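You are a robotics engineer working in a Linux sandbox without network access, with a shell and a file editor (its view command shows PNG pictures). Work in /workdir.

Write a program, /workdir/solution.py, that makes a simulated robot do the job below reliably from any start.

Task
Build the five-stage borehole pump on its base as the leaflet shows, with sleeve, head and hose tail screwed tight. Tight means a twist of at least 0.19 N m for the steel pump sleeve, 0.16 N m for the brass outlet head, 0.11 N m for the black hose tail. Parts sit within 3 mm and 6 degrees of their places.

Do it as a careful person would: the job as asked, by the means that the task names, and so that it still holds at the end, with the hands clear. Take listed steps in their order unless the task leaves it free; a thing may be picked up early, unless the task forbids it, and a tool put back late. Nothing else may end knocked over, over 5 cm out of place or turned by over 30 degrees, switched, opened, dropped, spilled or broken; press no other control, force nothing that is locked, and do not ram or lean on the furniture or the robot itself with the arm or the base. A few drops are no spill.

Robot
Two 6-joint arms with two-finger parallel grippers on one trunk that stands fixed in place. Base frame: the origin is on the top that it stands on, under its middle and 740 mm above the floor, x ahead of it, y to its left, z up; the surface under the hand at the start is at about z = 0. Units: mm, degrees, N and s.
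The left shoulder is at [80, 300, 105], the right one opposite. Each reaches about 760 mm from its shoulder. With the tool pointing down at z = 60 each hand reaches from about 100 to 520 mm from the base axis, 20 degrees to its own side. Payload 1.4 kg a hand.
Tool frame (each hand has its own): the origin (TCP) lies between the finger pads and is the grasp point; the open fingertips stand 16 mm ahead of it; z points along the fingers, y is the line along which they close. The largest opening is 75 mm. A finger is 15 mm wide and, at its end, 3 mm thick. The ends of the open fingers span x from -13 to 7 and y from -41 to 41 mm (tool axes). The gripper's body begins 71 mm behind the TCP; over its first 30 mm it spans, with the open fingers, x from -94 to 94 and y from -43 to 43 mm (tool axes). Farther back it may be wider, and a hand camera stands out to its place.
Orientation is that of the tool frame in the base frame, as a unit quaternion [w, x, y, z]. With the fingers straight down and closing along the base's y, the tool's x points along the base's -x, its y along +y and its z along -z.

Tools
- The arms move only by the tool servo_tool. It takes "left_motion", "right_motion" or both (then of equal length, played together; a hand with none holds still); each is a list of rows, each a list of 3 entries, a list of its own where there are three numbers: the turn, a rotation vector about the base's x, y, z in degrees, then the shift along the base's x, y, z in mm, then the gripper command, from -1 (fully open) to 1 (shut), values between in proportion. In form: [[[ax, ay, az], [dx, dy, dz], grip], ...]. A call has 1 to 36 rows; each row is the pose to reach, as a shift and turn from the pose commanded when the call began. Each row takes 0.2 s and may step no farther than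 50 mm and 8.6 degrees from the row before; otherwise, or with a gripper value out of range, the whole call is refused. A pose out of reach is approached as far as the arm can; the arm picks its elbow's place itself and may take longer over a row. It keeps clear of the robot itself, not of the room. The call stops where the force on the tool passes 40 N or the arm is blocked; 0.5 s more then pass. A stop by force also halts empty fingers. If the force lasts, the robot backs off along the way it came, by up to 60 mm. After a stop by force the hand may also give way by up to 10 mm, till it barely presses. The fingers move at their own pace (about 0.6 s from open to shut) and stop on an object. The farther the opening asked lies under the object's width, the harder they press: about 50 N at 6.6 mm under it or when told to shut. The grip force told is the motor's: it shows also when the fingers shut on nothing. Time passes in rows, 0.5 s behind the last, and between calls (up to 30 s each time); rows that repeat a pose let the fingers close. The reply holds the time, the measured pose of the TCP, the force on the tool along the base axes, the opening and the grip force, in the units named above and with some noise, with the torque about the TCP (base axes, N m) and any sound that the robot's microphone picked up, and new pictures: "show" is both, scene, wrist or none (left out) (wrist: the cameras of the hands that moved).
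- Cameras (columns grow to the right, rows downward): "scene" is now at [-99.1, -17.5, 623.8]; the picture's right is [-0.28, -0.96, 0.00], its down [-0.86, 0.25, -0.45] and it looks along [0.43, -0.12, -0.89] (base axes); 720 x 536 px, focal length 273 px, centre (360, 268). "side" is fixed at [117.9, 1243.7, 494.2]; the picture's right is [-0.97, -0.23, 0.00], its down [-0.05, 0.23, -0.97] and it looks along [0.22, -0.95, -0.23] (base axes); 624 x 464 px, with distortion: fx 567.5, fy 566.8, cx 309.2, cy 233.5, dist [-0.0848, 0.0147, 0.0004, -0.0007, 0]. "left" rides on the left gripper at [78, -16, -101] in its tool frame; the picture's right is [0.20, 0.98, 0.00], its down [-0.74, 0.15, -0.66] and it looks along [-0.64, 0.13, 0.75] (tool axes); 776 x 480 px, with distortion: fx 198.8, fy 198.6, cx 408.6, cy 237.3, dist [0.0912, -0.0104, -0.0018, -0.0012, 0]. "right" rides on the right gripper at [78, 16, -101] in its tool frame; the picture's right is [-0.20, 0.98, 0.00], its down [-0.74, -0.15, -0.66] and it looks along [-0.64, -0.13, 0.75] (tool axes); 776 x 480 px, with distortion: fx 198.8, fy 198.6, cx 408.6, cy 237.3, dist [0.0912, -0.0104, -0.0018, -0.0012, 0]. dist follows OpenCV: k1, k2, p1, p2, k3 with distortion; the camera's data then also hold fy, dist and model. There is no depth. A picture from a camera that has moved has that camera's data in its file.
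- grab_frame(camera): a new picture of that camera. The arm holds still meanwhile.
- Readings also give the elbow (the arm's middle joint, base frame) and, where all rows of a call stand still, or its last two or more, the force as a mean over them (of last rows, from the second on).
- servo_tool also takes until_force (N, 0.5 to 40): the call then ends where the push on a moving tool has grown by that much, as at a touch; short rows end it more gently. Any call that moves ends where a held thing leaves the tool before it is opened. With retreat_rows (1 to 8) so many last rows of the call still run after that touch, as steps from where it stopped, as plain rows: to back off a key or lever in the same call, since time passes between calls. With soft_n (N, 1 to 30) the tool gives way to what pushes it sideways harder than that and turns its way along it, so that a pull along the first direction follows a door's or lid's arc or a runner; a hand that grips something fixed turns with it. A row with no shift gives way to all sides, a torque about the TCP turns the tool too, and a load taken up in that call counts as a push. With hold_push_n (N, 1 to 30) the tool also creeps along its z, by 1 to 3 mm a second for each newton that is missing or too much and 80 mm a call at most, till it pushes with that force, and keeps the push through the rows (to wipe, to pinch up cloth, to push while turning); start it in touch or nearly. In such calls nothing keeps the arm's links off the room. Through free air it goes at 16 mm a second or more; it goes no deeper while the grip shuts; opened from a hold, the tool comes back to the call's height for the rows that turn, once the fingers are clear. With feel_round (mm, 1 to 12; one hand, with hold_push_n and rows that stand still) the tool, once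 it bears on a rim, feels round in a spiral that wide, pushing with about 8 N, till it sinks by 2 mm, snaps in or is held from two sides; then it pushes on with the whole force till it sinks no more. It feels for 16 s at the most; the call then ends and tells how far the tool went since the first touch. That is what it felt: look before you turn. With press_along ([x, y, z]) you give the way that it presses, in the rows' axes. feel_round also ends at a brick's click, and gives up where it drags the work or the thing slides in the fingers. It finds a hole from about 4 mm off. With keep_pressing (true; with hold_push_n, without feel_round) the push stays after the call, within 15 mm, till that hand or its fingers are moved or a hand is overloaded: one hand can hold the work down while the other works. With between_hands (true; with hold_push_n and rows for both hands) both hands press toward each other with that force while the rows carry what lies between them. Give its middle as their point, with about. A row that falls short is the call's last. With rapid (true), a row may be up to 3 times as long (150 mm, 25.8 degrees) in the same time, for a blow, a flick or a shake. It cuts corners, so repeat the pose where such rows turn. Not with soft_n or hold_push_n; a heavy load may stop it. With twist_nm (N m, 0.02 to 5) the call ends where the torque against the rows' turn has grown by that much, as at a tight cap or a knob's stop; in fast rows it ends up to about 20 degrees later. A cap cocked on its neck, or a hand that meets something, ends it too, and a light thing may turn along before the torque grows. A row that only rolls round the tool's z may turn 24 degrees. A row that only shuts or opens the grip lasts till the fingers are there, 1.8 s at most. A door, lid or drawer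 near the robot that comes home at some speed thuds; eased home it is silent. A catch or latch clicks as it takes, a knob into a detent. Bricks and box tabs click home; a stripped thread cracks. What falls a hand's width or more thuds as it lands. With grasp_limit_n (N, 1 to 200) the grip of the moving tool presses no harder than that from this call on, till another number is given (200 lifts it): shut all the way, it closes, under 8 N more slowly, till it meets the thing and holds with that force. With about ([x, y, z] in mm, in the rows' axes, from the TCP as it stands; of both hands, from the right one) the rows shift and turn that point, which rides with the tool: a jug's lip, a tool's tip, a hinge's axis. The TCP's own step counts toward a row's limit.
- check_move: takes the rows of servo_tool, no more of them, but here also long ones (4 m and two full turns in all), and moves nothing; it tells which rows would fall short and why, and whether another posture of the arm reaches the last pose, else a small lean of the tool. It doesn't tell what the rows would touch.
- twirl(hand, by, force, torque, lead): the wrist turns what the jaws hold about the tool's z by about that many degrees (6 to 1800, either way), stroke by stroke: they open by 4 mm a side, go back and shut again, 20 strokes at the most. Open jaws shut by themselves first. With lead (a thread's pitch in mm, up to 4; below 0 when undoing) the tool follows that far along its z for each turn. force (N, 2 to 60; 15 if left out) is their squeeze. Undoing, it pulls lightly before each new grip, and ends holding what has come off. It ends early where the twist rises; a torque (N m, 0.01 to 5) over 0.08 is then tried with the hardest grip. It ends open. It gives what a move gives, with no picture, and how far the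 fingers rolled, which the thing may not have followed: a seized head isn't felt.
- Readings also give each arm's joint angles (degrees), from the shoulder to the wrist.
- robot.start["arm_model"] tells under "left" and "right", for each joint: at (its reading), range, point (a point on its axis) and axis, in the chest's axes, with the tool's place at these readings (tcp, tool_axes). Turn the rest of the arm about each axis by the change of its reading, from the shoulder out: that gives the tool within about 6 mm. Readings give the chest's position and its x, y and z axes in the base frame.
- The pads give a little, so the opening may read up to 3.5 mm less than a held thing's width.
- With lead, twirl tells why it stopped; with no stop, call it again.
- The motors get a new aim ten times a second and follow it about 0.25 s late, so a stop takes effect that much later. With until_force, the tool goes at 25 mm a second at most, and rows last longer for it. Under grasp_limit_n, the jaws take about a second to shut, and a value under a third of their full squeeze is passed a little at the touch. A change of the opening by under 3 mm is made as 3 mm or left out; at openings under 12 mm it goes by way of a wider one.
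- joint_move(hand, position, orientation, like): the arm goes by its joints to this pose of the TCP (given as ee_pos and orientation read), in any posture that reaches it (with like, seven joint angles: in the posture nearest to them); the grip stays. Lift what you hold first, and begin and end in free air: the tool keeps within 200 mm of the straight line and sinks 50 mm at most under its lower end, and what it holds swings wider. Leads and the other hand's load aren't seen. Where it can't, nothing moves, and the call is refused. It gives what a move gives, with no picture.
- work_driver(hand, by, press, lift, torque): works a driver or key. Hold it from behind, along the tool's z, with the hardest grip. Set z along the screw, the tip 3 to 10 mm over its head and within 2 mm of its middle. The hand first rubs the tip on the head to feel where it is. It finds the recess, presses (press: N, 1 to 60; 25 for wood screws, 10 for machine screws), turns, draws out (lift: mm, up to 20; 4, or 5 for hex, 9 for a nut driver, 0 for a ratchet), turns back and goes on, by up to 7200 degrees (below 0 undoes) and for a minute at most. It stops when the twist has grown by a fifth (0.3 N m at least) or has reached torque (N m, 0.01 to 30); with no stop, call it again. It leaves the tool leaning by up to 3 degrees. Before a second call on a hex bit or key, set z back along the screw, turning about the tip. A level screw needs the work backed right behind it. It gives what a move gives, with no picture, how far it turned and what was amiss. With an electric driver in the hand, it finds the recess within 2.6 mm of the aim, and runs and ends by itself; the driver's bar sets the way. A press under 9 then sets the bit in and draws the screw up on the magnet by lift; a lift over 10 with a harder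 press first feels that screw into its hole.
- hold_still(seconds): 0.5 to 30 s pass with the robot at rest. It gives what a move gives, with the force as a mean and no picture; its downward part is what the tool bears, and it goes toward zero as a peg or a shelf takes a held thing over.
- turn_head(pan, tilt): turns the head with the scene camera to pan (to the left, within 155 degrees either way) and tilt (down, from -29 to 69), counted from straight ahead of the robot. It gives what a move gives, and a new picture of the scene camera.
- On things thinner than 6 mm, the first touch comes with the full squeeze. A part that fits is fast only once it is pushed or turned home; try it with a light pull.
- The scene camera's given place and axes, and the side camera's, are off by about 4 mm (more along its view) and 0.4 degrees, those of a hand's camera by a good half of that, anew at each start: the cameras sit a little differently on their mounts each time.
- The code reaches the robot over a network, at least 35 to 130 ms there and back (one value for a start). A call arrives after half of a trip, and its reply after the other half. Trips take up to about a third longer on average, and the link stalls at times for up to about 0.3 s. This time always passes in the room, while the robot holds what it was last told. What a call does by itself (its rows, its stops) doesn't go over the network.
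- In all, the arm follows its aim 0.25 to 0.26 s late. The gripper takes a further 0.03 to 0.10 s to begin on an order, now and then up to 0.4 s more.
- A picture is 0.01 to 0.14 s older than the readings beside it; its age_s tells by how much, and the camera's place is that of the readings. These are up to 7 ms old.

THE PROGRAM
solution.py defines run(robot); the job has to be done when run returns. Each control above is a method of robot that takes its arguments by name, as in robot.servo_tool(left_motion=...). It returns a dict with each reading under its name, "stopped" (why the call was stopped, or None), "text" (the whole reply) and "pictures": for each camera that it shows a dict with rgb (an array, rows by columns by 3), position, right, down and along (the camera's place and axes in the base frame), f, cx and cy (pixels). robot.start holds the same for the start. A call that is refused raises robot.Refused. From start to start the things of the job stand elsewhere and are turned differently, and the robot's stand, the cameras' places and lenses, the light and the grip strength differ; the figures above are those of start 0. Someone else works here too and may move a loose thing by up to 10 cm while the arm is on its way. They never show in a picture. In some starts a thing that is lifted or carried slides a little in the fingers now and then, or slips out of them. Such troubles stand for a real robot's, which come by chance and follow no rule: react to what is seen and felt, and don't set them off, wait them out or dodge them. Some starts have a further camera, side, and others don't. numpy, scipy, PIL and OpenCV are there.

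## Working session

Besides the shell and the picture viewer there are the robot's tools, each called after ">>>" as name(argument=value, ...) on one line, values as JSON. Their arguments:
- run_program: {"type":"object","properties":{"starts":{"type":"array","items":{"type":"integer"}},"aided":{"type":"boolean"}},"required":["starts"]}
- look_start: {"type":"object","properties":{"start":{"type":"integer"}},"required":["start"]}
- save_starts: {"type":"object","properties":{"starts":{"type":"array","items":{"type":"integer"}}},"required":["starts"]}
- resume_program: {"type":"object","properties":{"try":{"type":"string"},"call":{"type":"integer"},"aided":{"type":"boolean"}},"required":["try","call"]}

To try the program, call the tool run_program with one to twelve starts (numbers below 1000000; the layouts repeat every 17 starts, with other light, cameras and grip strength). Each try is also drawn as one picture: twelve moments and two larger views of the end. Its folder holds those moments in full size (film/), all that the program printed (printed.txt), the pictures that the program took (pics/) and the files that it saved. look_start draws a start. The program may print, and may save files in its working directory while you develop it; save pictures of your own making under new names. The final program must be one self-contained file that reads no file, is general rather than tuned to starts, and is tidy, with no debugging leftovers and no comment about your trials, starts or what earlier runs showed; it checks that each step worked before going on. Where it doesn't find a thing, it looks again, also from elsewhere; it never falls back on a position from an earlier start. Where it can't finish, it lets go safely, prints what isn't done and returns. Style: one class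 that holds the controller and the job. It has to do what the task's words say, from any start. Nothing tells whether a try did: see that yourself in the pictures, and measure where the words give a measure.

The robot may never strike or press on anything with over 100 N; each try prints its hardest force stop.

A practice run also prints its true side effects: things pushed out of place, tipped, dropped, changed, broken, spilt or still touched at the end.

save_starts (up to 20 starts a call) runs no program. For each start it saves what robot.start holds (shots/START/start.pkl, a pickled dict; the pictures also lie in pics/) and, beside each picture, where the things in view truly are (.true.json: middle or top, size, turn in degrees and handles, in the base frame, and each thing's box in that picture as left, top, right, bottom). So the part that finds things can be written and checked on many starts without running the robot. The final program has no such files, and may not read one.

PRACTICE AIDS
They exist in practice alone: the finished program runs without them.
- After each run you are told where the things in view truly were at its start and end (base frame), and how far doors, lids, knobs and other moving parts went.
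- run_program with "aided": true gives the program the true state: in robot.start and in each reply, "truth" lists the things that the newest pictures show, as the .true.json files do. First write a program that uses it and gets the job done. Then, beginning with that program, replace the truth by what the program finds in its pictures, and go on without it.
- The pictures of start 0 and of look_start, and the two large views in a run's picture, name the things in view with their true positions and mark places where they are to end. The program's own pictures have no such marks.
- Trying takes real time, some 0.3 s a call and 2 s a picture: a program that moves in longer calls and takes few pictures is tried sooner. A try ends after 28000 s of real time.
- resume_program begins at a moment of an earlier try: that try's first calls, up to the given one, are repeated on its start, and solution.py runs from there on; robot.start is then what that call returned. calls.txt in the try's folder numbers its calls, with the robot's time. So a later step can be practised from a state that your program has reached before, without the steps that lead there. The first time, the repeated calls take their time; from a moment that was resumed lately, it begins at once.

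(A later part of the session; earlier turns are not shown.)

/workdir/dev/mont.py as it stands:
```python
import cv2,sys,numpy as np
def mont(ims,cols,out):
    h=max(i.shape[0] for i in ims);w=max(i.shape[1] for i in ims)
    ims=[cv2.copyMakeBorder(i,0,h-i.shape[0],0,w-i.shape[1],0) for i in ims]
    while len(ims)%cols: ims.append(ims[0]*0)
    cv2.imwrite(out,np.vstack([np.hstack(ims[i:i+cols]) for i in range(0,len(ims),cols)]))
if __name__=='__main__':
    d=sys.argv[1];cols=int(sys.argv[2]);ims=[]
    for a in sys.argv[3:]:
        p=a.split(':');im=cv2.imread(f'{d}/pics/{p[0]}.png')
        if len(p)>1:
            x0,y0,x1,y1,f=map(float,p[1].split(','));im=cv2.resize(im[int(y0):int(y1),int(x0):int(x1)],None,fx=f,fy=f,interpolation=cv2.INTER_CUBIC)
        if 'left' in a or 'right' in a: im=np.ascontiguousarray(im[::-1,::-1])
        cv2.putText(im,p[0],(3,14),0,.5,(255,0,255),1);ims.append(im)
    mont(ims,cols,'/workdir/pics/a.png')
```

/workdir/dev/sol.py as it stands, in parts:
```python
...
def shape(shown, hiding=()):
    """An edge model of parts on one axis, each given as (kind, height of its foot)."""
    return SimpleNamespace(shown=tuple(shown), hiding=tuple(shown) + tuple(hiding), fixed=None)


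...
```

```bash
cd /workdir; cat dev/src/b_vision.py; cat dev/trail.py dev/x11.py
```

```text
# ---------------------------------------------------------------- pictures


def make_view(picture, frame=None):
    if frame is None:
        axes = np.array([picture["right"], picture["down"], picture["along"]], float).T
        frame = pose(picture["position"], Rotation.from_matrix(axes).as_matrix())
    rgb = np.asarray(picture["rgb"], np.float32)
    dist = picture.get("dist")
    return SimpleNamespace(rgb=rgb, frame=frame, hidden=np.zeros(rgb.shape[:2], np.uint8), tones=None, field=None,
                           focal=np.array([picture["f"], picture.get("fy") or picture["f"]]),
                           centre=np.array([picture["cx"], picture["cy"]]),
                           dist=np.zeros(5) if dist is None else np.array(dist, float))


def project(view, points):
    local = (np.asarray(points, float) - view.frame[:3, 3]) @ view.frame[:3, :3]
    depth = np.maximum(local[..., 2], 1.0)
    x, y = local[..., 0] / depth, local[..., 1] / depth
    k1, k2, p1, p2, k3 = view.dist
    r2 = np.minimum(x * x + y * y, 6.0)
    gain = 1 + r2 * (k1 + r2 * (k2 + r2 * k3)) + np.clip(2 * (p1 * y + p2 * x), -0.05, 0.05)
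    return np.stack([x * gain + p2 * r2, y * gain + p1 * r2], -1) * view.focal + view.centre


def rays(view, pixels):
    matrix = np.array([[view.focal[0], 0, view.centre[0]], [0, view.focal[1], view.centre[1]], [0, 0, 1]])
    flat = cv2.undistortPointsIter(np.asarray(pixels, float).reshape(-1, 1, 2), matrix, view.dist, None, None,
                                   (cv2.TERM_CRITERIA_COUNT, 20, 0))[:, 0]
    return (np.c_[flat, np.ones(len(flat))] @ view.frame[:3, :3].T).reshape(np.shape(pixels)[:-1] + (3,))


def on_level(view, pixels, level):
    ray = rays(view, pixels)
    return view.frame[:3, 3] + ray * (level - view.frame[2, 3]) / np.minimum(ray[..., 2:], -1e-3)


def sample(image, pixels):
    flat = np.asarray(pixels, np.float32).reshape(len(pixels), -1, 2)
    values = cv2.remap(image, flat, None, cv2.INTER_CUBIC, borderMode=cv2.BORDER_REPLICATE)
    return values.reshape(np.shape(pixels)[:-1] + image.shape[2:])


def cut(image, corner, size):
    """A window of the image, black where it overhangs."""
    shift = np.array([[1.0, 0, -corner[0]], [0, 1, -corner[1]]])
    return cv2.warpAffine(image, shift, tuple(map(int, size)), flags=cv2.INTER_NEAREST)


def visible(view, pixels):
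    rows, columns = view.hidden.shape
    cells = np.clip(np.round(pixels).astype(int), 0, [columns - 1, rows - 1])
    inside = (pixels > 4).all(-1) & (pixels < [columns - 5, rows - 5]).all(-1)
    return inside & (view.hidden[cells[..., 1], cells[..., 0]] == 0)


def paint(mask, view, points, margin=0, corner=(0, 0), value=1):
    """Fills the picture of the points' convex hull, and margin pixels round it."""
    points = points[apply(inv(view.frame), points)[:, 2] > 5]
    if len(points) > 2:
        hull = cv2.convexHull(np.round(np.clip(project(view, points) - corner, -9999, 9999)).astype(np.int32))
        cv2.fillConvexPoly(mask, hull, value)
        if margin:
            cv2.polylines(mask, [hull], True, value, 2 * margin)


def paint_part(mask, view, kind, frame, margin=0, corner=(0, 0), value=1):
    rings = rims(kind, frame)
    for pair in zip(rings, rings[1:]):
        paint(mask, view, np.vstack(pair), margin, corner, value)


def tones(view):
    """Brightness, redness and yellowness of each pixel, as log ratios to the bench's wood."""
    if view.tones is None:
        log = np.log(view.rgb + 8)
        raw = np.dstack([log.mean(2), log[..., 0] - log[..., 1], log[..., 1] - log[..., 2]])
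        pixels = project(view, np.mgrid[100:600:10, -560:500:10, 0:1].reshape(3, -1).T)
        pixels = pixels[visible(view, pixels)]
        seen = sample(raw, pixels) if len(pixels) > 50 else raw[::9, ::9].reshape(-1, 3)
        wood = np.array([4.8, 0.19, 0.2])
        for band in (0.09, 0.06, 0.04):
            like = (abs(seen - wood)[:, 1:] < band).all(1)
            wood = np.median(seen[like], 0) if like.sum() > 10 else wood
        view.tones = raw - wood.astype(np.float32)
    return view.tones


def coloured(view, kind):
    low, high = np.array(COLOURS[kind][:2], np.float32)
    beyond = np.maximum(np.maximum(low - tones(view), tones(view) - high), 0) / np.float32([0.1, 0.02, 0.02])
    return np.exp(-(beyond ** 2).sum(2))


def direction_code(double):
    return np.stack([double.real, double.imag, (double ** 2).real, (double ** 2).imag], -1).astype(np.float32) / 2 ** 0.5


def edge_field(view):
    """The picture's thin edges, each with its direction coded in four channels."""
    if view.field is None:
        image = cv2.GaussianBlur(tones(view) * np.float32([1, 1.5, 1.5]), (0, 0), 0.6)
        dx, dy = (cv2.Scharr(image, -1, *order, scale=1 / 32) for order in ((1, 0), (0, 1)))
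        double = (dx * dx - dy * dy).sum(2) + 2j * (dx * dy).sum(2)
        power = abs(double) + 1e-9
        rows, columns = np.indices(power.shape, np.float32)
        across = np.sqrt(double / power).astype(np.complex64)
        beside = np.maximum(*(cv2.remap(power, columns + side * across.real, rows + side * across.imag, cv2.INTER_LINEAR)
                              for side in (-1, 1)))
        strength = power / (power + 0.035 ** 2) * np.minimum(power / (beside + 1e-9), 1) ** 2 * (view.hidden == 0)
        view.field = cv2.GaussianBlur(direction_code(double / power) * strength[..., None], (0, 0), 0.6)
    return view.field


# ---------------------------------------------------------------- fitting models to pictures


def in_picture(view, rows, frame):
    """Of the edge points that the view shows: places, pixels and normals."""
    points = apply(frame, rows[:, :3])
    pixels = project(view, points)
    along = unit(project(view, points + 0.05 * rows[:, 3:] @ frame[:3, :3].T) - pixels)
    shown = visible(view, pixels)
    return points[shown], pixels[shown], along[shown][:, ::-1] * [1, -1]


def nearest_edges(view, pixels, normals, reach):
    """How far along each normal the best colour edge lies, and how clear it is (0 to 1)."""
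    offsets = np.arange(-np.ceil(reach) - 1, np.ceil(reach) + 1.1, 0.5)
    along = normals[:, ::-1] * [1, -1]
    spots = (pixels[:, None, None] + offsets[:, None, None] * normals[:, None, None]
             + np.array([-1, 0, 1])[:, None] * along[:, None, None])
    colours = sample(view.rgb, spots).mean(2)
    change = colours[:, 2:] - colours[:, :-2]
    grey = change.mean(2, keepdims=True)
    slope = np.sqrt(grey[..., 0] ** 2 + 2 * ((change - grey) ** 2).sum(2))
    left, mid, right = slope[:, :-2], slope[:, 1:-1], slope[:, 2:]
    place = offsets[2:-2] + 0.25 * np.clip((right - left) / np.maximum(2 * mid - left - right, 1e-6), -1, 1)
    clear = mid ** 2 / (mid ** 2 + 8.0 ** 2) * ((mid >= left) & (mid > right))
    best = np.argmax(clear * mid ** 0.3 * np.exp(-(place / reach) ** 2), 1)
    index = np.arange(len(pixels))
    return place[index, best], clear[index, best]


def fit(view, model, frame, prior, slack, reaches=(2.5, 2, 1.5, 1.5)):
    """Moves a model's frame till its edges lie on the picture's. slack: its likely offset from prior, per axis."""
    stiff = np.diag(1 / np.array(slack, float) ** 2)
    for k, reach in enumerate(reaches):
        if k % 2 == 0:
            rows = edges(model, view, frame)
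        points, pixels, normals = in_picture(view, rows, frame)
        if len(points) < 8:
            return SimpleNamespace(frame=prior, score=0.0, weight=stiff, loose=np.eye(6))
        gap, clear = nearest_edges(view, pixels, normals, reach)
        pull = ((project(view, points + 0.01 * np.eye(3)[:, None]) - pixels) * normals).sum(2).T / 0.01
        slopes = np.c_[pull, np.radians(np.cross(points - frame[:3, 3], pull))]
        drift, step = offset(frame, prior), np.zeros(6)
        for width in (1.0, 0.7, 0.5, 0.5):
            trust = 2 * clear / (1 + ((gap - slopes @ step) / (width * reach)) ** 2) ** 2
            weight = slopes.T @ (trust[:, None] * slopes) + stiff
            step = np.linalg.solve(weight, slopes.T @ (trust * gap) - stiff @ drift)
        frame = nudged(frame, step)
    score = np.sum(clear * np.exp(-((gap - slopes @ step) / 0.8) ** 2)) / max(len(gap), min(0.3 * len(rows), 60))
    loose = np.linalg.cholesky(inv(slopes.T @ slopes / len(gap) + 2 * stiff))
    return SimpleNamespace(frame=frame, score=score, weight=weight, loose=loose)


def match_map(view, model, frame, reach):
    """How well the model's edges match for each shift in the picture, up to reach pixels."""
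    rows = edges(model, view, frame)
    _, pixels, normals = in_picture(view, rows, frame)
    if len(pixels) < 8:
        return np.zeros((2 * reach + 1, 2 * reach + 1), np.float32)
    cells = np.round(pixels).astype(int)
    corner, size = cells.min(0), np.ptp(cells, axis=0) + 1
    stencil = np.zeros((size[1], size[0], 4), np.float32)
    np.add.at(stencil, tuple((cells - corner).T[::-1]), direction_code((normals @ [1, 1j]) ** 2))
    window = cut(edge_field(view), corner - reach, size + 2 * reach)
    return cv2.matchTemplate(window, stencil, cv2.TM_CCORR) / max(len(pixels), 0.6 * len(rows))


def find(view, model, prior, slack, turns=(np.zeros(3),), tries=4):
    """Searches round the prior frame for a model and fits the best matches."""
    anchor = edges(model, view, prior)[:, :3].mean(0)
    eye, sight = view.frame[:3, 3], apply(prior, anchor) - view.frame[:3, 3]
    far, spread = norm(sight), 2.5 * max(slack[:3])
    reach = int(spread / far * view.focal[0] * 1.2) + 2
    depths = 0 if slack[2] < 1 else min(int(spread / far / 0.025), 5)
    trials = []
    for turn in turns:
        for depth in np.arange(-depths, depths + 1) * 0.025:
            trial = pose(sight * depth) @ nudged(prior, np.r_[0, 0, 0, turn])
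            _, score, _, place = cv2.minMaxLoc(match_map(view, model, trial, reach))
            spot = apply(trial, anchor)
            ray = unit(rays(view, project(view, spot) + place - reach))
            length = (spot - eye)[2] / ray[2] if slack[2] < 1 else norm(spot - eye)
            trials.append((score, pose(eye + ray * length - spot) @ trial))
    trials.sort(key=lambda trial: -trial[0])

    def merit(found):
        return found.score - 0.004 * np.sum((offset(found.frame, prior) / slack) ** 2)

    best = max((fit(view, model, frame, prior, slack) for _, frame in trials[:3] + [(0, prior)]), key=merit)
    chance = np.random.default_rng(0)
    for _ in range(tries):  # parallel edges can trap a fit, so start again a few pixels off
        start = nudged(best.frame, best.loose @ chance.normal(size=6) * chance.uniform(0.5, 1.3))
        best = max(best, fit(view, model, start, prior, slack, (4, 3, 2, 1.5, 1.5)), key=merit)
    return best


def find_base(view):
    """The pump's base in a scene picture, or None."""
    brass = cv2.blur(coloured(view, "head"), (7, 7)) > 0.5
    _, _, stats, centres = cv2.connectedComponentsWithStats(brass.astype(np.uint8))
    spots = [on_level(view, centre, 55) * [1, 1, 0] for centre in centres[1:][stats[1:, 4] > 40]]
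    yaws = UP * np.arange(-20, 21, 5)[:, None]
    found = [find(view, shape(BARE_BASE), pose(spot), [12, 12, 0.1, 0.1, 0.1, 10], yaws)
             for spot in spots if 150 < spot[0] < 560 and abs(spot[1]) < 450]
    best = max(found, key=lambda result: result.score, default=None)
    return best.frame if best and best.score > 0.4 else None


def bare_wood(view):
    """Where the picture shows the bench's top, without specks of like colour elsewhere."""
    wood = (cv2.blur(coloured(view, "wood"), (3, 3)) > 0.4) & (view.hidden == 0)
    _, labels, stats, _ = cv2.connectedComponentsWithStats(wood.astype(np.uint8))
    return wood & (stats[labels, 4] > 400)


def find_furniture(view):
    """A mask of the big things round the bench in a scene picture, and posts along their fronts."""
    size = int(0.135 * view.focal[0]) | 1
    other = ~bare_wood(view) & (view.hidden == 0)
    big = cv2.morphologyEx(other.astype(np.uint8), cv2.MORPH_OPEN, np.ones((size, size), np.uint8))
    rows, columns = np.nonzero((big[:-1] > big[1:]) & (np.arange(big.shape[1]) % 6 == 0))
    fronts = on_level(view, np.c_[columns, rows], 0) if len(rows) else np.zeros((0, 3))
    return big, [(x + 30, y, 25, 260) for x, y, _ in fronts if 250 < x < 850 and abs(y) < 750]


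def colour_map(view, kind, colour, clutter, frame, reach):
    """The part's colour inside its outline less the clutter round it, for each shift."""
    pixels = np.clip(project(view, rims(kind, frame).reshape(-1, 3)), -100, 900)
    corner, size = pixels.min(0).astype(int) - 8, np.ptp(pixels, axis=0).astype(int) + 18
    inside = np.zeros(size[::-1], np.uint8)
    paint_part(inside, view, kind, frame, corner=corner)
    rim = cv2.dilate(inside, np.ones((13, 13), np.uint8)) - cv2.dilate(inside, np.ones((5, 5), np.uint8))
    within, around = (cv2.matchTemplate(cut(image, corner - reach, size + 2 * reach),
                                        np.float32(mask / max(mask.sum(), 1)), cv2.TM_CCORR)
                      for image, mask in ((colour, inside), (clutter, rim)))
    return np.minimum(within / COLOURS[kind][2], 1) - 1.5 * np.maximum(around - 0.25, 0)


def spot_parts(view, kind, lies, region, clutter):
    """Likely parts of this kind on the bench, within a region of the picture."""
    colour = coloured(view, kind) * (view.hidden == 0) * (1 - 0.7 * coloured(view, "wood"))
    size = int(1.2 * radius(kind) * view.focal[0] / view.frame[2, 3]) | 1
    share = cv2.blur(colour, (size, size)) * region * (cv2.blur(clutter, (4 * size + 1,) * 2) < 0.75)
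    found = []
    for _ in range(20):
        _, most, _, pixel = cv2.minMaxLoc(share)
        if most < 0.33 * COLOURS[kind][2]:
            break
        cv2.circle(share, pixel, size + 1, 0, -1)
        reach, trials = int(size * max(1, height(kind) / radius(kind) / 2)) + 2, []
        for lie in lies:
            level = middle(kind, resting(kind, (0, 0), lie))[2]
            frame = resting(kind, on_level(view, pixel, level), lie)
            scores = colour_map(view, kind, colour, clutter, frame, reach)
            scores += 1.5 * match_map(view, lone(kind), frame, reach)
            _, score, _, place = cv2.minMaxLoc(scores)
            frame = resting(kind, on_level(view, np.add(pixel, place) - reach, level), lie)
            trials.append(SimpleNamespace(kind=kind, frame=frame, lie=lie, score=score))
        found.append(max(trials, key=lambda trial: trial.score))
        paint_part(share, view, kind, found[-1].frame, value=0)
    return found



# ======================= practice only =======================
import pickle,time,sys,traceback,copy
np.set_printoptions(precision=2,suppress=True,linewidth=220)
KIND={'strainer ring':'strainer','orange stage impeller':'impeller','grey diffuser':'diffuser','white bearing spider':'spider','red check valve':'valve','steel pump sleeve':'sleeve','brass outlet head':'head','black hose tail':'tail'}
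LOG=dict(views=[],finds=[],calls=[],marks=[])
QUIET=[False]
_find=find
def find(view,model,prior,slack,turns=(np.zeros(3),),tries=4):
    r=_find(view,model,prior,slack,turns,tries)
    if hasattr(view,'no'):
        LOG['finds'].append(dict(view=view.no,frame=view.frame.copy(),hidden=cv2.imencode('.png',view.hidden)[1],model=model,prior=prior.copy(),slack=slack,turns=turns,tries=tries,res=r))
        if not QUIET[0]: print('   find',len(LOG['finds'])-1,'v',view.no,view.cam,'fingers' if model.fixed is not None else model.shown[-1][0],round(r.score,2),offset(r.frame,prior))
    return r
class Spy:
    def __init__(s,robot): s.r=robot;s.start=robot.start;s.n=0;s.truth=None;s.clock=0
    def __getattr__(s,name):
        def f(**k):
            o=getattr(s.r,name)(**k);s.n+=1;s.last=o;s.clock=o.get('clock',s.clock)
            if o.get('truth') is not None and o.get('pictures'): s.truth=o['truth']
            LOG['calls'].append((name,k,{a:b for a,b in o.items() if a not in('pictures','text')}))
            if o.get('stopped'): print('   STOPPED',s.n,o['stopped'])
            for line in o.get('text','').splitlines():
                if 'sound' in line or 'heard' in line or 'microphone' in line: print('   SOUND',s.n,line)
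            return o
        return f
class Dev(PumpBuilder):
    def look(s,arm=None):
        v=super().look(arm);v.no=len(LOG['views']);v.cam=arm.name if arm else 'scene'
        LOG['views'].append(dict(png=cv2.imencode('.png',v.rgb.astype(np.uint8))[1] if not getattr(s,'jpg',1) else cv2.imencode('.jpg',v.rgb.astype(np.uint8),[1,97,cv2.IMWRITE_JPEG_SAMPLING_FACTOR,cv2.IMWRITE_JPEG_SAMPLING_FACTOR_444])[1],cam=v.cam,call=s.robot.n,frame=v.frame.copy(),focal=v.focal,centre=v.centre,dist=v.dist,hidden=cv2.imencode('.png',v.hidden)[1],truth=s.robot.truth,built=list(s.built),base=s.base))
        return v
    def say(s,*a): print(f'[{s.robot.n} {s.robot.clock:.0f}s]',*a,flush=True)
    def state(s,arm,t=''):
        p=s.part_at(arm) if arm.held else tool_at(arm)
        R=rot(-UP*s.facing(arm))
        s.say(t,arm.name[0],(R@(p[:3,3]-s.base[:3,3])).round(1),'tilt',np.degrees(R@p[:3,2])[:2].round(1) if arm.held else '','F',(R@arm.force).round(1),R@arm.moment,'o',arm.opening)
    def true(s,new=False):
        if new: s.look()
        T=[t for t in s.robot.truth or [] if norm(np.array(t['centre'][:2])-s.base[:2,3])<30]
        s.say('TRUE',[(KIND.get(t['name'],t['name'])[:4],t['centre'][:2],t['foot_top_z'],t['yaw'],t['tilt']) for t in sorted(T,key=lambda t:t['foot_top_z'][1])][-1:])
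    def keep(s,tag,**more):
        pickle.dump(({k:v for k,v in s.__dict__.items() if k not in('robot','reply')},more),open(f'state_{tag}.pkl','wb'));s.say('kept',tag)
    def load(s,path):
        d,more=pickle.load(open(path,'rb'));s.__dict__.update(d);return more
def run(robot):
    sys.stdout=open('out.txt','w',buffering=1)
    if 'left' in (robot.start.get('pictures') or {}) and robot.start.get('clock',0)<1: d=Dev(Spy(robot))
    else: d=Dev.__new__(Dev);d.robot=Spy(robot);d.reply=robot.start
    t=time.time();c=time.process_time()
    try: experiment(d) if 'experiment' in globals() else d.build()
    except Exception: print(traceback.format_exc())
    finally:
        pickle.dump(LOG,open('log.pkl','wb'));print('real',round(time.time()-t),'cpu',round(time.process_time()-c))

def traced(name,after):
    f=getattr(PumpBuilder,name)
    def g(s,*a,**k):
        r=f(s,*a,**k);after(s,r,*a,**k);return r
    setattr(Dev,name,g)
traced('glide',lambda s,r,arm,*a,**k: (not r and s.say('GLIDE FAILED'), k.get('push') is not None and getattr(s,'verbose',0) and s.state(arm,'  glide')))
traced('sight',lambda s,r,arm,*a: s.say('  sight',r,(rot(-UP*s.facing(arm))@arm.local).round(1),'held',arm.held.frame[:3,3].round(1),np.degrees(np.arcsin(arm.held.frame[0,2])).round(1)))
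def _pick(s,way):
    s.say('== pick',way.part.kind,way.arm.name,way.pitch,round(way.cost),middle(way.part.kind,way.part.frame)[:2].round(),way.part.lie,round(way.part.score,2))
    r=PumpBuilder.pick(s,way)
    if not r: s.say('PICK FAILED',way.arm.opening)
    return r
Dev.pick=_pick
traced('set_down',lambda s,r,arm,*a: s.say('SET DOWN',s.parts[-1].frame[:2,3],s.parts[-1].lie))
traced('survey',lambda s,r,arm=None: arm and s.say('HAND SURVEY',arm.name,len(s.parts)))
def _note(s,arm,grip,level,squeeze,twist,turns):
    if getattr(s,'watch',0): s.look()
    T=[t for t in s.robot.truth or [] if norm(np.array(t['centre'][:2])-s.base[:2,3])<30] if getattr(s,'watch',0) else []
    T=[t for t in T if KIND.get(t['name'])==s.built[-1][0]]
    s.say(f'  stroke {turns:.2f} sq {squeeze:.0f} tw {twist:.2f}',((tool_at(arm)@inv(grip))[:3,3]-s.base[:3,3]).round(1),*[(t['centre'][:2],t['foot_top_z'],t['yaw'],t['tilt']) for t in T])
Dev.stroke_note=_note
def _true(s,new=False,kind=None):
    if new: s.look()
    T=[t for t in s.robot.truth or [] if norm(np.array(t['centre'][:2])-s.base[:2,3])<30 and (kind is None or KIND.get(t['name'])==kind)]
    s.say('TRUE',[(KIND.get(t['name'],t['name'])[:4],t['centre'][:2],t['foot_top_z'],t['yaw'],t['tilt']) for t in sorted(T,key=lambda t:t['foot_top_z'][1])][-1:])
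Dev.true=_true
def _st(s,arm,level):
    k=arm.held.kind;s.state(arm,'mouth');s.look(s.other(arm));s.true(0,k);PumpBuilder.start_thread(s,arm,level);s.state(arm,'started');s.look(s.other(arm));s.true(0,k)
Dev.start_thread=_st
traced('enter',lambda s,r,arm,eyes,rim,depth: s.state(arm,f'  enter {r} rim {rim:.1f}'))
traced('lower',lambda s,r,arm,seat,*a: s.state(arm,f'  lower {r} {seat:.1f}'))
def experiment(s):
    QUIET[0]=True;s.prepare();s.keep('prep');s.say([(len(a.sights),a.offsets.round(1)) for a in s.arms])
    for n,(kind,seat) in enumerate(STEPS):
        rest=seat+THREAD_RUN*(kind in THREADS)
        for _ in range(3):
            try:
                a=s.fetch(kind,seat)
                if n>11: s.keep(f'{n}held',arm=a.name)
                eyes=s.fit_part(a,seat);s.say('seated',s.seated(eyes,kind,rest));s.true(0,kind)
                break
            except RuntimeError as e:
                s.say('TROUBLE',e)
                if any(a.held for a in s.arms): s.true(1,kind);s.keep('stop',arm=a.name);return
        else: return
        s.built.append((kind,rest));s.keep(str(n))
        if kind in THREADS:
            s.watch=kind!='sleeve';r=s.screw(kind,seat);s.built[-1]=(kind,seat);s.say('screwed',r);s.keep(f'{n}s')
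            if not r: return
    s.park();s.true(1)
```

```bash
cd /workdir
ls runs | tail -20; ls pics | head -30; cat dev/show.py dev/lst.py; cat runs/022_start4/out.txt | tail -70
```

```text
014_start0
014_start10
014_start4
015_start0
015_start10
015_start2
015_start4
016_start0
016_start10
016_start15
016_start4
017_start10
018_start10
019_start10
020_start10
021_start10
022_start0
022_start15
022_start3
022_start4
a.png
b.png
d_diffuser.png
d_head.png
d_impeller.png
d_spider.png
d_strainer.png
d_tail.png
d_valve.png
m0.png
m1.png
m2.png
"""show.py RUN COLS SIZE item...   item: fN (find N overlay), vN[:span[:z]] (view N round the pump), wN (whole view)"""
import sys,pickle,glob,numpy as np,cv2
from sol import *
from mont import mont
np.set_printoptions(precision=2,suppress=True,linewidth=200)
def load(run): return pickle.load(open(glob.glob(f'/workdir/runs/{run}*/log.pkl')[0] if not glob.glob(f'/workdir/runs/{run}/log.pkl') else f'/workdir/runs/{run}/log.pkl','rb'))
def view_of(L,n,f=None):
    d=L['views'][n];e=f or d
    return SimpleNamespace(rgb=cv2.imdecode(d['png'],1).astype(np.float32),frame=e['frame'].copy(),hidden=cv2.imdecode(e['hidden'],0),tones=None,field=None,focal=d['focal'],centre=d['centre'],dist=d['dist'])
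def zoom(view,centre,span,size,pts=(),text='',mask=False):
    C=view.frame[:3,3];a=unit(np.array(centre)-C);r=unit(np.cross(a,UP));d=np.cross(a,r);D=norm(centre-C)
    g=(np.arange(size)-size/2)*span/size;px=project(view,centre+g[None,:,None]*r+g[:,None,None]*d)
    im=np.clip(255*(np.clip(sample(view.rgb,px),0,255)/255)**.8,0,255).astype(np.uint8)[...,::-1].copy()
    if mask: im[cv2.Canny((sample(view.hidden.astype(np.float32),px)>.5).astype(np.uint8)*255,50,100)>0]=(255,200,0)
    for k,p in enumerate(pts):
        q=p-C;z=q@a
        for u,v in zip(q@r/z*D*size/span+size/2,q@d/z*D*size/span+size/2): cv2.circle(im,(int(u*16),int(v*16)),14,[(0,255,0),(255,0,255),(255,255,0)][k%3],-1,cv2.LINE_AA,4)
    cv2.putText(im,text,(3,14),0,.5,(0,255,255),1)
    return im
def draw(L,it,size):
    p=it[1:].split(':');n=int(p[0])
    if it[0]=='f':
        f=L['finds'][n];v=view_of(L,f['view'],f);F=f['res'].frame;P=in_picture(v,edges(f['model'],v,F),F)[0]
        A=apply(F,edges(f['model'],v,F)[:,:3]);c=(A.min(0)+A.max(0))/2
        return zoom(v,c,float(p[1]) if len(p)>1 else max(np.ptp(A,axis=0).max()*1.35,60),size,[P],f"{it} v{f['view']} {f['res'].score:.2f}",True)
    v=view_of(L,n);d=L['views'][n]
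    if it[0]=='w':
        im=v.rgb[...,::-1].astype(np.uint8);im=im if d['cam']=='scene' else im[::-1,::-1]
        return cv2.resize(im,None,fx=size/480,fy=size/480)
    top=max(z+height(k) for k,z in d['built'])
    return zoom(v,d['base'][:3,3]+UP*(float(p[2]) if len(p)>2 else top),float(p[1]) if len(p)>1 else 90,size,(),it+' '+d['cam'])
if __name__=='__main__':
    L=load(sys.argv[1]);mont([draw(L,it,int(sys.argv[3])) for it in sys.argv[4:]],int(sys.argv[2]),'/workdir/pics/a.png')
"""lst.py RUN FROMCALL TOCALL : calls, views and finds"""
import sys
from show import *
import __main__
L=load(sys.argv[1]);a,b=int(sys.argv[2]),int(sys.argv[3])
for n in range(a,min(b,len(L['calls']))+1):
    name,k,o=L['calls'][n-1]
    if name=='servo_tool':
        for h in('left','right'):
            if h+'_motion' in k: print(n,h[0],len(k[h+'_motion']),'g',round(k[h+'_motion'][-1][2],2),o[h+'_ee_pos'],[round(x,1) for x in o[h+'_joint angles'] ],'F',o[h+'_force'],o[h+'_moment'],'o',o[h+'_opening'],o['stopped'] or '')
    elif name!='grab_frame': print(n,name,k)
    for i,v in enumerate(L['views']):
        if v['call']==n:
            print(n,'view',i,v['cam'],' | '.join(f"f{j} {'fing' if f['model'].fixed is not None else f['model'].shown[-1][0][:5]} {f['res'].score:.2f} {offset(f['res'].frame,f['prior'])[:5].round(1)}" for j,f in enumerate(L['finds']) if f['view']==i))
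[441 818s] == pick sleeve left 60 25 [400.  30.] up 1.51
[448 834s] kept 12held
[455 842s]   sight False [-2.5 -3.1 -3.5] held [56.3  0.  38.3] -61.0
[458 848s]   sight True [-2.  -5.5 -3.3] held [56.3  0.  38. ] -61.0
[459 854s]   enter True rim 177.3 l [ -0.5  -1.5 162.7] tilt [ 0.2 -0. ] F [ 2.5 -1.2 -1.9] [0.03 0.05 0.02] o 59.7
[463 861s]   lower True 65.5 l [ 0.1 -2.3 66.4] tilt [-0.6  0.3] F [-0.5 -0.7  0.4] [-0.09  0.19  0.05] o 59.7
[467 865s] seated [-0.56  1.59  8.85 -1.41  1.41 -0.  ]
[467 865s] TRUE [('slee', [370.0, -120.0], [67.0, 194.0], -91.0, 0)]
[467 865s] kept 12
[476 890s]   stroke 0.28 sq 15 tw 0.08 [ 2.  -7.5 64.2]
[481 903s]   stroke 0.56 sq 15 tw 0.07 [ 0.2 -6.2 64.3]
[486 915s]   stroke 0.83 sq 15 tw 0.08 [ 0.6 -5.7 64.4]
[491 928s]   stroke 1.11 sq 15 tw 0.06 [ 0.1 -6.2 63.3]
[496 941s]   stroke 1.39 sq 15 tw 0.08 [ 1.2 -7.2 63.9]
[501 954s]   stroke 1.67 sq 15 tw 0.10 [ 2.  -6.8 63.5]
[506 967s]   stroke 1.94 sq 15 tw 0.09 [ 1.1 -6.7 62.7]
[511 980s]   stroke 2.22 sq 15 tw 0.09 [ 1.9 -7.5 62.1]
[516 993s]   stroke 2.50 sq 15 tw 0.07 [ 1.5 -7.1 62.4]
[521 1006s]   stroke 2.78 sq 15 tw 0.10 [ 1.9 -7.4 61.7]
[526 1019s]   stroke 3.06 sq 15 tw 0.38 [  4.3 -10.2  60.9]
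[531 1032s]   stroke 3.33 sq 15 tw 0.25 [  6.2 -10.2  63.2]
[536 1045s]   stroke 3.61 sq 17 tw 0.11 [  9.2 -12.4  63.2]
[541 1058s]   stroke 3.89 sq 20 tw 0.21 [  8.8 -11.8  62.6]
[546 1071s]   stroke 4.17 sq 20 tw 0.43 [  8.4 -12.2  62.2]
[551 1084s]   stroke 4.44 sq 20 tw 0.35 [ 12.1 -12.5  64. ]
[553 1088s] screwed True
[553 1088s] kept 12s
[555 1092s] == pick head right 44 19 [ 450. -317.] up 1.59
[562 1103s] kept 13held
[569 1113s]   sight True [-1.6  1.5 -1.5] held [28.6  0.  34.1] -44.1
[572 1115s]   sight True [-1.6  2.5 -2.4] held [28.1  0.  34. ] -44.5
[573 1118s]   enter True rim 187.5 r [  1.2  -0.2 184.7] tilt [-1.  -0.3] F [0.6 1.9 0.3] [-0.19  0.11 -0.09] o 33.3
[573 1118s]   lower True 184.5 r [  1.2  -0.2 184.7] tilt [-1.  -0.3] F [0.6 1.9 0.3] [-0.19  0.11 -0.09] o 33.3
[573 1118s] mouth r [  1.2  -0.2 184.7] tilt [-1.  -0.3] F [0.6 1.9 0.3] [-0.19  0.11 -0.09] o 33.3
[574 1118s] TRUE [('head', [370.0, -120.0], [186.0, 224.0], 56.0, 0)]
[576 1126s] started r [  1.1  -0.2 184.2] tilt [-0.6  0.1] F [-2.9 -0.8 -4.4] [ 0.22 -0.14  0.1 ] o 33.3
[577 1126s] TRUE [('head', [370.0, -120.0], [186.0, 224.0], 22.0, 0)]
[581 1130s] seated [-0.18  0.46 -0.24 -0.24  0.51  0.  ]
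[581 1130s] TRUE [('head', [370.0, -120.0], [186.0, 224.0], 22.0, 0)]
[581 1130s] kept 13
[591 1152s]   stroke 0.28 sq 22 tw 0.06 [  1.5  -2.9 184.7] ([370.0, -120.0], [185.0, 223.0], -76.0, 0)
[597 1165s]   stroke 0.56 sq 22 tw 0.06 [  1.3  -3.  183.9] ([370.0, -120.0], [185.0, 223.0], -176.0, 0)
[603 1178s]   stroke 0.83 sq 22 tw 0.07 [  1.4  -3.7 185.1] ([370.0, -120.0], [185.0, 223.0], 84.0, 0)
[609 1191s]   stroke 1.11 sq 22 tw 0.04 [  0.4  -4.3 183.7] ([370.0, -120.0], [184.0, 222.0], -14.0, 0)
[615 1204s]   stroke 1.39 sq 22 tw 0.06 [  0.2  -3.5 182.9] ([370.0, -120.0], [184.0, 222.0], -115.0, 0)
[621 1218s]   stroke 1.67 sq 22 tw 0.06 [  1.   -2.7 182.6] ([370.0, -120.0], [183.0, 221.0], 147.0, 0)
[627 1230s]   stroke 1.94 sq 22 tw 0.09 [  0.8  -5.2 182.5] ([370.0, -120.0], [183.0, 221.0], 47.0, 0)
[633 1243s]   stroke 2.22 sq 22 tw 0.08 [  1.5  -3.6 181.7] ([370.0, -120.0], [183.0, 221.0], -53.0, 0)
[639 1256s]   stroke 2.50 sq 22 tw 0.07 [  1.2  -3.8 181.4] ([370.0, -120.0], [182.0, 220.0], -152.0, 0)
[645 1269s]   stroke 2.78 sq 22 tw 0.10 [  1.3  -3.3 180.8] ([370.0, -120.0], [182.0, 220.0], 108.0, 0)
[651 1282s]   stroke 3.06 sq 22 tw 0.19 [  2.6  -3.2 181.3] ([370.0, -120.0], [182.0, 220.0], 71.0, 0)
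[657 1295s]   stroke 3.33 sq 22 tw 0.15 [  3.2  -4.6 182. ] ([370.0, -120.0], [182.0, 220.0], 70.0, 0)
[663 1308s]   stroke 3.61 sq 25 tw 0.16 [  2.7  -3.6 181.9] ([370.0, -120.0], [182.0, 220.0], 69.0, 0)
[669 1321s]   stroke 3.89 sq 29 tw 0.14 [  2.2  -3.9 180.8] ([370.0, -120.0], [182.0, 220.0], 59.0, 0)
   STOPPED 672 stopped in row 14 (right hand): the held thing left the tool; the commanded pose is now the measured one
[672 1332s] GLIDE FAILED
[675 1335s]   stroke 4.17 sq 33 tw 0.01 [  2.1   0.3 193. ] ([370.0, -120.0], [182.0, 220.0], 56.0, 0)
[681 1348s]   stroke 4.44 sq 38 tw 0.20 [  5.   -5.2 181.5] ([370.0, -120.0], [182.0, 220.0], 56.0, 0)
   STOPPED 684 stopped in row 14 (right hand): the held thing left the tool; the commanded pose is now the measured one
[684 1358s] GLIDE FAILED
[687 1360s]   stroke 4.72 sq 44 tw -0.04 [  3.6  -3.1 189. ] ([370.0, -120.0], [182.0, 220.0], 56.0, 0)
   STOPPED 690 stopped in row 14 (right hand): the held thing left the tool; the commanded pose is now the measured one
[690 1370s] GLIDE FAILED
[693 1373s]   stroke 5.00 sq 51 tw 0.00 [  8.4   8.2 197.2] ([370.0, -120.0], [182.0, 220.0], 56.0, 0)
   STOPPED 696 stopped in row 9 (right hand): the held thing left the tool; the commanded pose is now the measured one
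[696 1381s] GLIDE FAILED
[699 1384s]   stroke 5.28 sq 59 tw -0.04 [  8.1   3.5 193. ] ([370.0, -120.0], [182.0, 220.0], 56.0, 0)
[701 1388s] screwed False
[701 1388s] kept 13s
real 1602 cpu 239
```

View /workdir/start0/pics/000_scene.png

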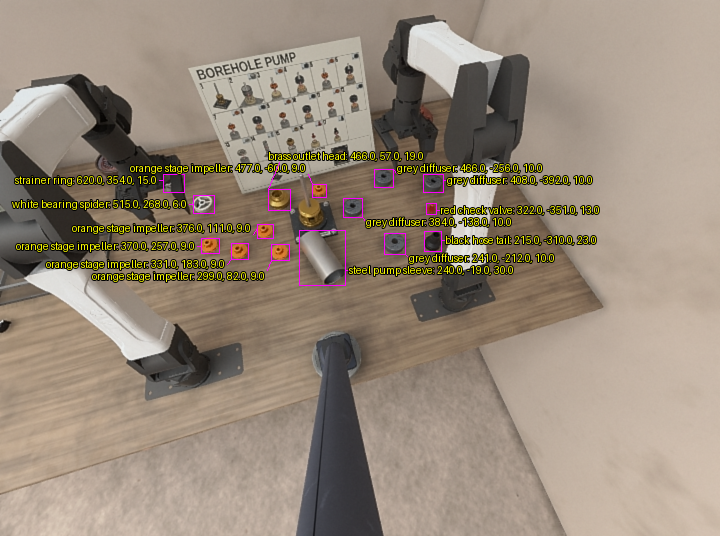

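```bash
cd /workdir; python3 -c "
import cv2,numpy as np
ims=[cv2.imread(f'pics/d_{k}.png') for k in ('head','tail','valve')]
print([i.shape for i in ims])
w=1200
ims=[cv2.resize(i,(w,int(i.shape[0]*w/i.shape[1])))[:400] for i in ims]
cv2.imwrite('pics/a.png',np.vstack(ims))"; cd dev; python3 lst.py 022_start4 640 678 | cut -c1-200
```

```text
[(600, 1800, 3), (600, 1800, 3), (600, 1800, 3)]
640 r 19 g -0.41 [369.5, -121.3, 227.0] [17.2, 2.0, 0.0, 85.6, 65.7, 50.2, -52.7] F [-1.9, -0.4, -1.6] [-0.01, -0.03, 0.0] o 52.5 
641 r 5 g 1.0 [370.5, -120.8, 227.9] [17.2, 2.0, 0.0, 85.6, 65.4, 50.2, -52.9] F [-0.5, 0.3, -0.1] [-0.02, 0.0, -0.02] o 33.7 
642 r 19 g 1.0 [367.1, -114.9, 227.0] [44.5, 3.6, 0.0, 83.8, 67.9, 131.5, 55.1] F [-0.3, -2.1, -0.4] [-0.03, 0.02, 0.07] o 33.7 
643 r 4 g 1.0 [367.1, -114.9, 227.0] [44.6, 3.6, 0.0, 83.8, 68.0, 131.6, 55.3] F [-0.1, -2.1, -0.5] [0.0, 0.06, 0.09] o 33.7 
644 r 3 g -0.41 [366.0, -114.4, 227.2] [44.7, 3.6, 0.0, 83.7, 68.2, 131.7, 55.3] F [-1.1, -0.8, -1.1] [0.02, -0.02, 0.0] o 52.5 
645 view 197 scene 
646 r 19 g -0.41 [369.2, -121.9, 227.5] [17.1, 2.1, 0.0, 85.3, 66.1, 50.2, -53.0] F [-1.4, 0.5, -1.4] [-0.02, -0.02, -0.03] o 52.5 
647 r 5 g 1.0 [370.6, -122.0, 228.1] [17.0, 2.1, 0.0, 85.3, 65.8, 50.2, -53.2] F [-1.2, -0.2, -0.7] [-0.02, -0.07, 0.01] o 33.7 
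648 r 19 g 1.0 [368.0, -115.1, 227.6] [44.6, 3.8, 0.0, 83.5, 67.9, 131.9, 54.7] F [0.1, -2.5, 0.0] [0.04, -0.04, 0.11] o 34.0 
649 r 4 g 1.0 [368.0, -115.1, 227.7] [44.6, 3.8, 0.0, 83.5, 68.0, 132.0, 55.0] F [0.7, -2.8, -0.1] [0.08, 0.02, 0.18] o 33.7 
650 r 3 g -0.41 [367.1, -114.0, 227.7] [44.8, 3.8, 0.0, 83.5, 68.1, 132.1, 55.1] F [-1.4, -0.5, -0.1] [0.03, -0.01, -0.03] o 52.8 
651 view 198 scene 
652 r 19 g -0.41 [368.7, -121.7, 226.4] [16.9, 1.9, 0.0, 85.8, 65.8, 49.6, -53.1] F [-2.1, -0.9, -0.7] [0.01, -0.01, -0.04] o 52.8 
653 r 5 g 1.0 [370.7, -121.5, 228.0] [17.0, 2.1, 0.0, 85.4, 65.7, 49.8, -53.3] F [-0.1, 0.1, -0.4] [-0.07, -0.04, -0.07] o 33.7 
654 r 19 g 1.0 [368.3, -115.3, 228.2] [44.6, 3.8, 0.0, 83.5, 68.0, 132.0, 55.0] F [1.1, -2.3, 0.5] [0.03, -0.01, 0.18] o 34.0 
655 r 4 g 1.0 [368.4, -115.4, 228.2] [44.6, 3.9, 0.0, 83.4, 68.1, 132.2, 55.3] F [1.1, -2.2, -0.1] [0.06, -0.04, 0.15] o 33.7 
656 r 3 g -0.41 [367.6, -115.3, 228.3] [44.7, 3.9, 0.0, 83.4, 68.3, 132.3, 55.3] F [-0.6, -0.9, -0.4] [0.0, 0.02, -0.06] o 52.8 
657 view 199 scene 
658 r 19 g -0.41 [369.4, -121.4, 227.2] [17.1, 2.4, 0.0, 85.0, 66.4, 50.1, -52.8] F [-1.8, 0.0, -1.1] [0.0, 0.01, -0.07] o 52.8 
659 r 5 g 1.0 [370.4, -121.1, 228.0] [17.0, 2.4, 0.0, 84.9, 66.1, 50.0, -53.1] F [0.1, 0.1, 0.0] [-0.04, -0.16, -0.05] o 33.7 
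660 r 19 g 1.0 [367.8, -115.2, 228.0] [44.4, 3.6, 0.0, 83.6, 67.7, 131.3, 54.5] F [0.8, -1.8, -0.4] [0.04, 0.03, 0.16] o 33.7 
661 r 4 g 1.0 [367.9, -115.2, 228.0] [44.4, 3.8, 0.0, 83.4, 68.1, 131.6, 55.1] F [0.6, -3.1, 0.9] [0.08, 0.02, 0.15] o 33.7 
662 r 3 g -0.41 [367.4, -114.7, 228.3] [44.6, 3.8, 0.0, 83.4, 68.1, 131.7, 55.1] F [-0.3, -1.9, -1.8] [0.0, 0.05, 0.0] o 52.8 
663 view 200 scene 
664 r 19 g -0.41 [370.0, -121.2, 226.9] [17.1, 2.5, 0.0, 84.9, 66.4, 50.1, -52.9] F [-0.6, -0.3, -1.9] [-0.03, -0.01, -0.01] o 52.8 
665 r 5 g 1.0 [370.9, -120.8, 227.5] [17.1, 2.5, 0.0, 84.9, 66.1, 50.0, -53.2] F [0.5, 0.3, -0.4] [-0.02, -0.03, 0.01] o 33.3 
666 r 19 g 1.0 [368.4, -115.2, 227.8] [44.5, 3.4, 0.0, 84.2, 67.1, 132.0, 54.6] F [0.8, -2.6, 0.1] [-0.05, 0.02, 0.14] o 33.7 
667 r 4 g 1.0 [368.3, -115.1, 227.8] [44.6, 3.4, 0.0, 84.1, 67.2, 132.1, 54.9] F [0.9, -2.2, 0.0] [0.03, -0.01, 0.14] o 33.7 
668 r 3 g -0.41 [366.7, -114.7, 227.1] [44.8, 3.6, 0.0, 83.9, 67.9, 132.1, 55.1] F [-0.5, -0.2, -0.9] [0.02, 0.01, -0.02] o 53.5 
669 view 201 scene 
670 r 19 g -0.41 [369.9, -121.8, 226.3] [16.9, 2.2, 0.0, 85.5, 65.9, 49.8, -52.8] F [-1.2, 0.2, -1.1] [0.03, 0.0, -0.03] o 53.5 
671 r 5 g 1.0 [370.6, -121.6, 227.5] [17.0, 2.2, 0.0, 85.3, 65.9, 50.0, -53.1] F [-0.6, 0.3, 0.5] [-0.09, -0.15, 0.01] o 33.3 
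672 r 19 g 1.0 [365.8, -109.3, 236.1] [41.8, -5.7, 0.0, 93.6, 52.3, 119.6, 32.4] F [0.9, -0.2, 0.4] [0.02, 0.0, 0.01] o 0.0 stopped in row 14 (right hand): the held thing left the tool; the commanded 
673 r 4 g 1.0 [365.8, -109.2, 236.2] [41.8, -5.7, 0.0, 93.6, 52.3, 119.6, 32.4] F [-0.3, -0.2, -1.3] [-0.01, -0.01, 0.01] o 0.0 
674 r 3 g -0.41 [365.0, -113.6, 240.5] [41.9, -6.4, 0.0, 93.5, 52.7, 120.7, 32.0] F [-0.4, 0.2, -0.4] [-0.03, -0.01, 0.0] o 52.8 
675 view 202 scene 
676 r 20 g -0.41 [369.8, -122.0, 224.6] [16.9, 2.7, 0.0, 85.2, 66.3, 50.0, -52.3] F [-2.9, 0.4, -0.4] [-0.02, 0.02, -0.04] o 52.8 
677 r 5 g 1.0 [371.2, -120.9, 227.0] [16.8, 2.7, 0.0, 84.9, 66.1, 49.6, -52.6] F [-1.1, 0.7, 0.4] [0.0, 0.0, -0.03] o 33.7 
678 r 19 g 1.0 [369.6, -115.7, 227.9] [44.3, 3.4, 0.0, 84.2, 67.0, 131.9, 54.6] F [0.5, -1.7, 0.4] [-0.05, 0.03, 0.17] o 33.7 
```

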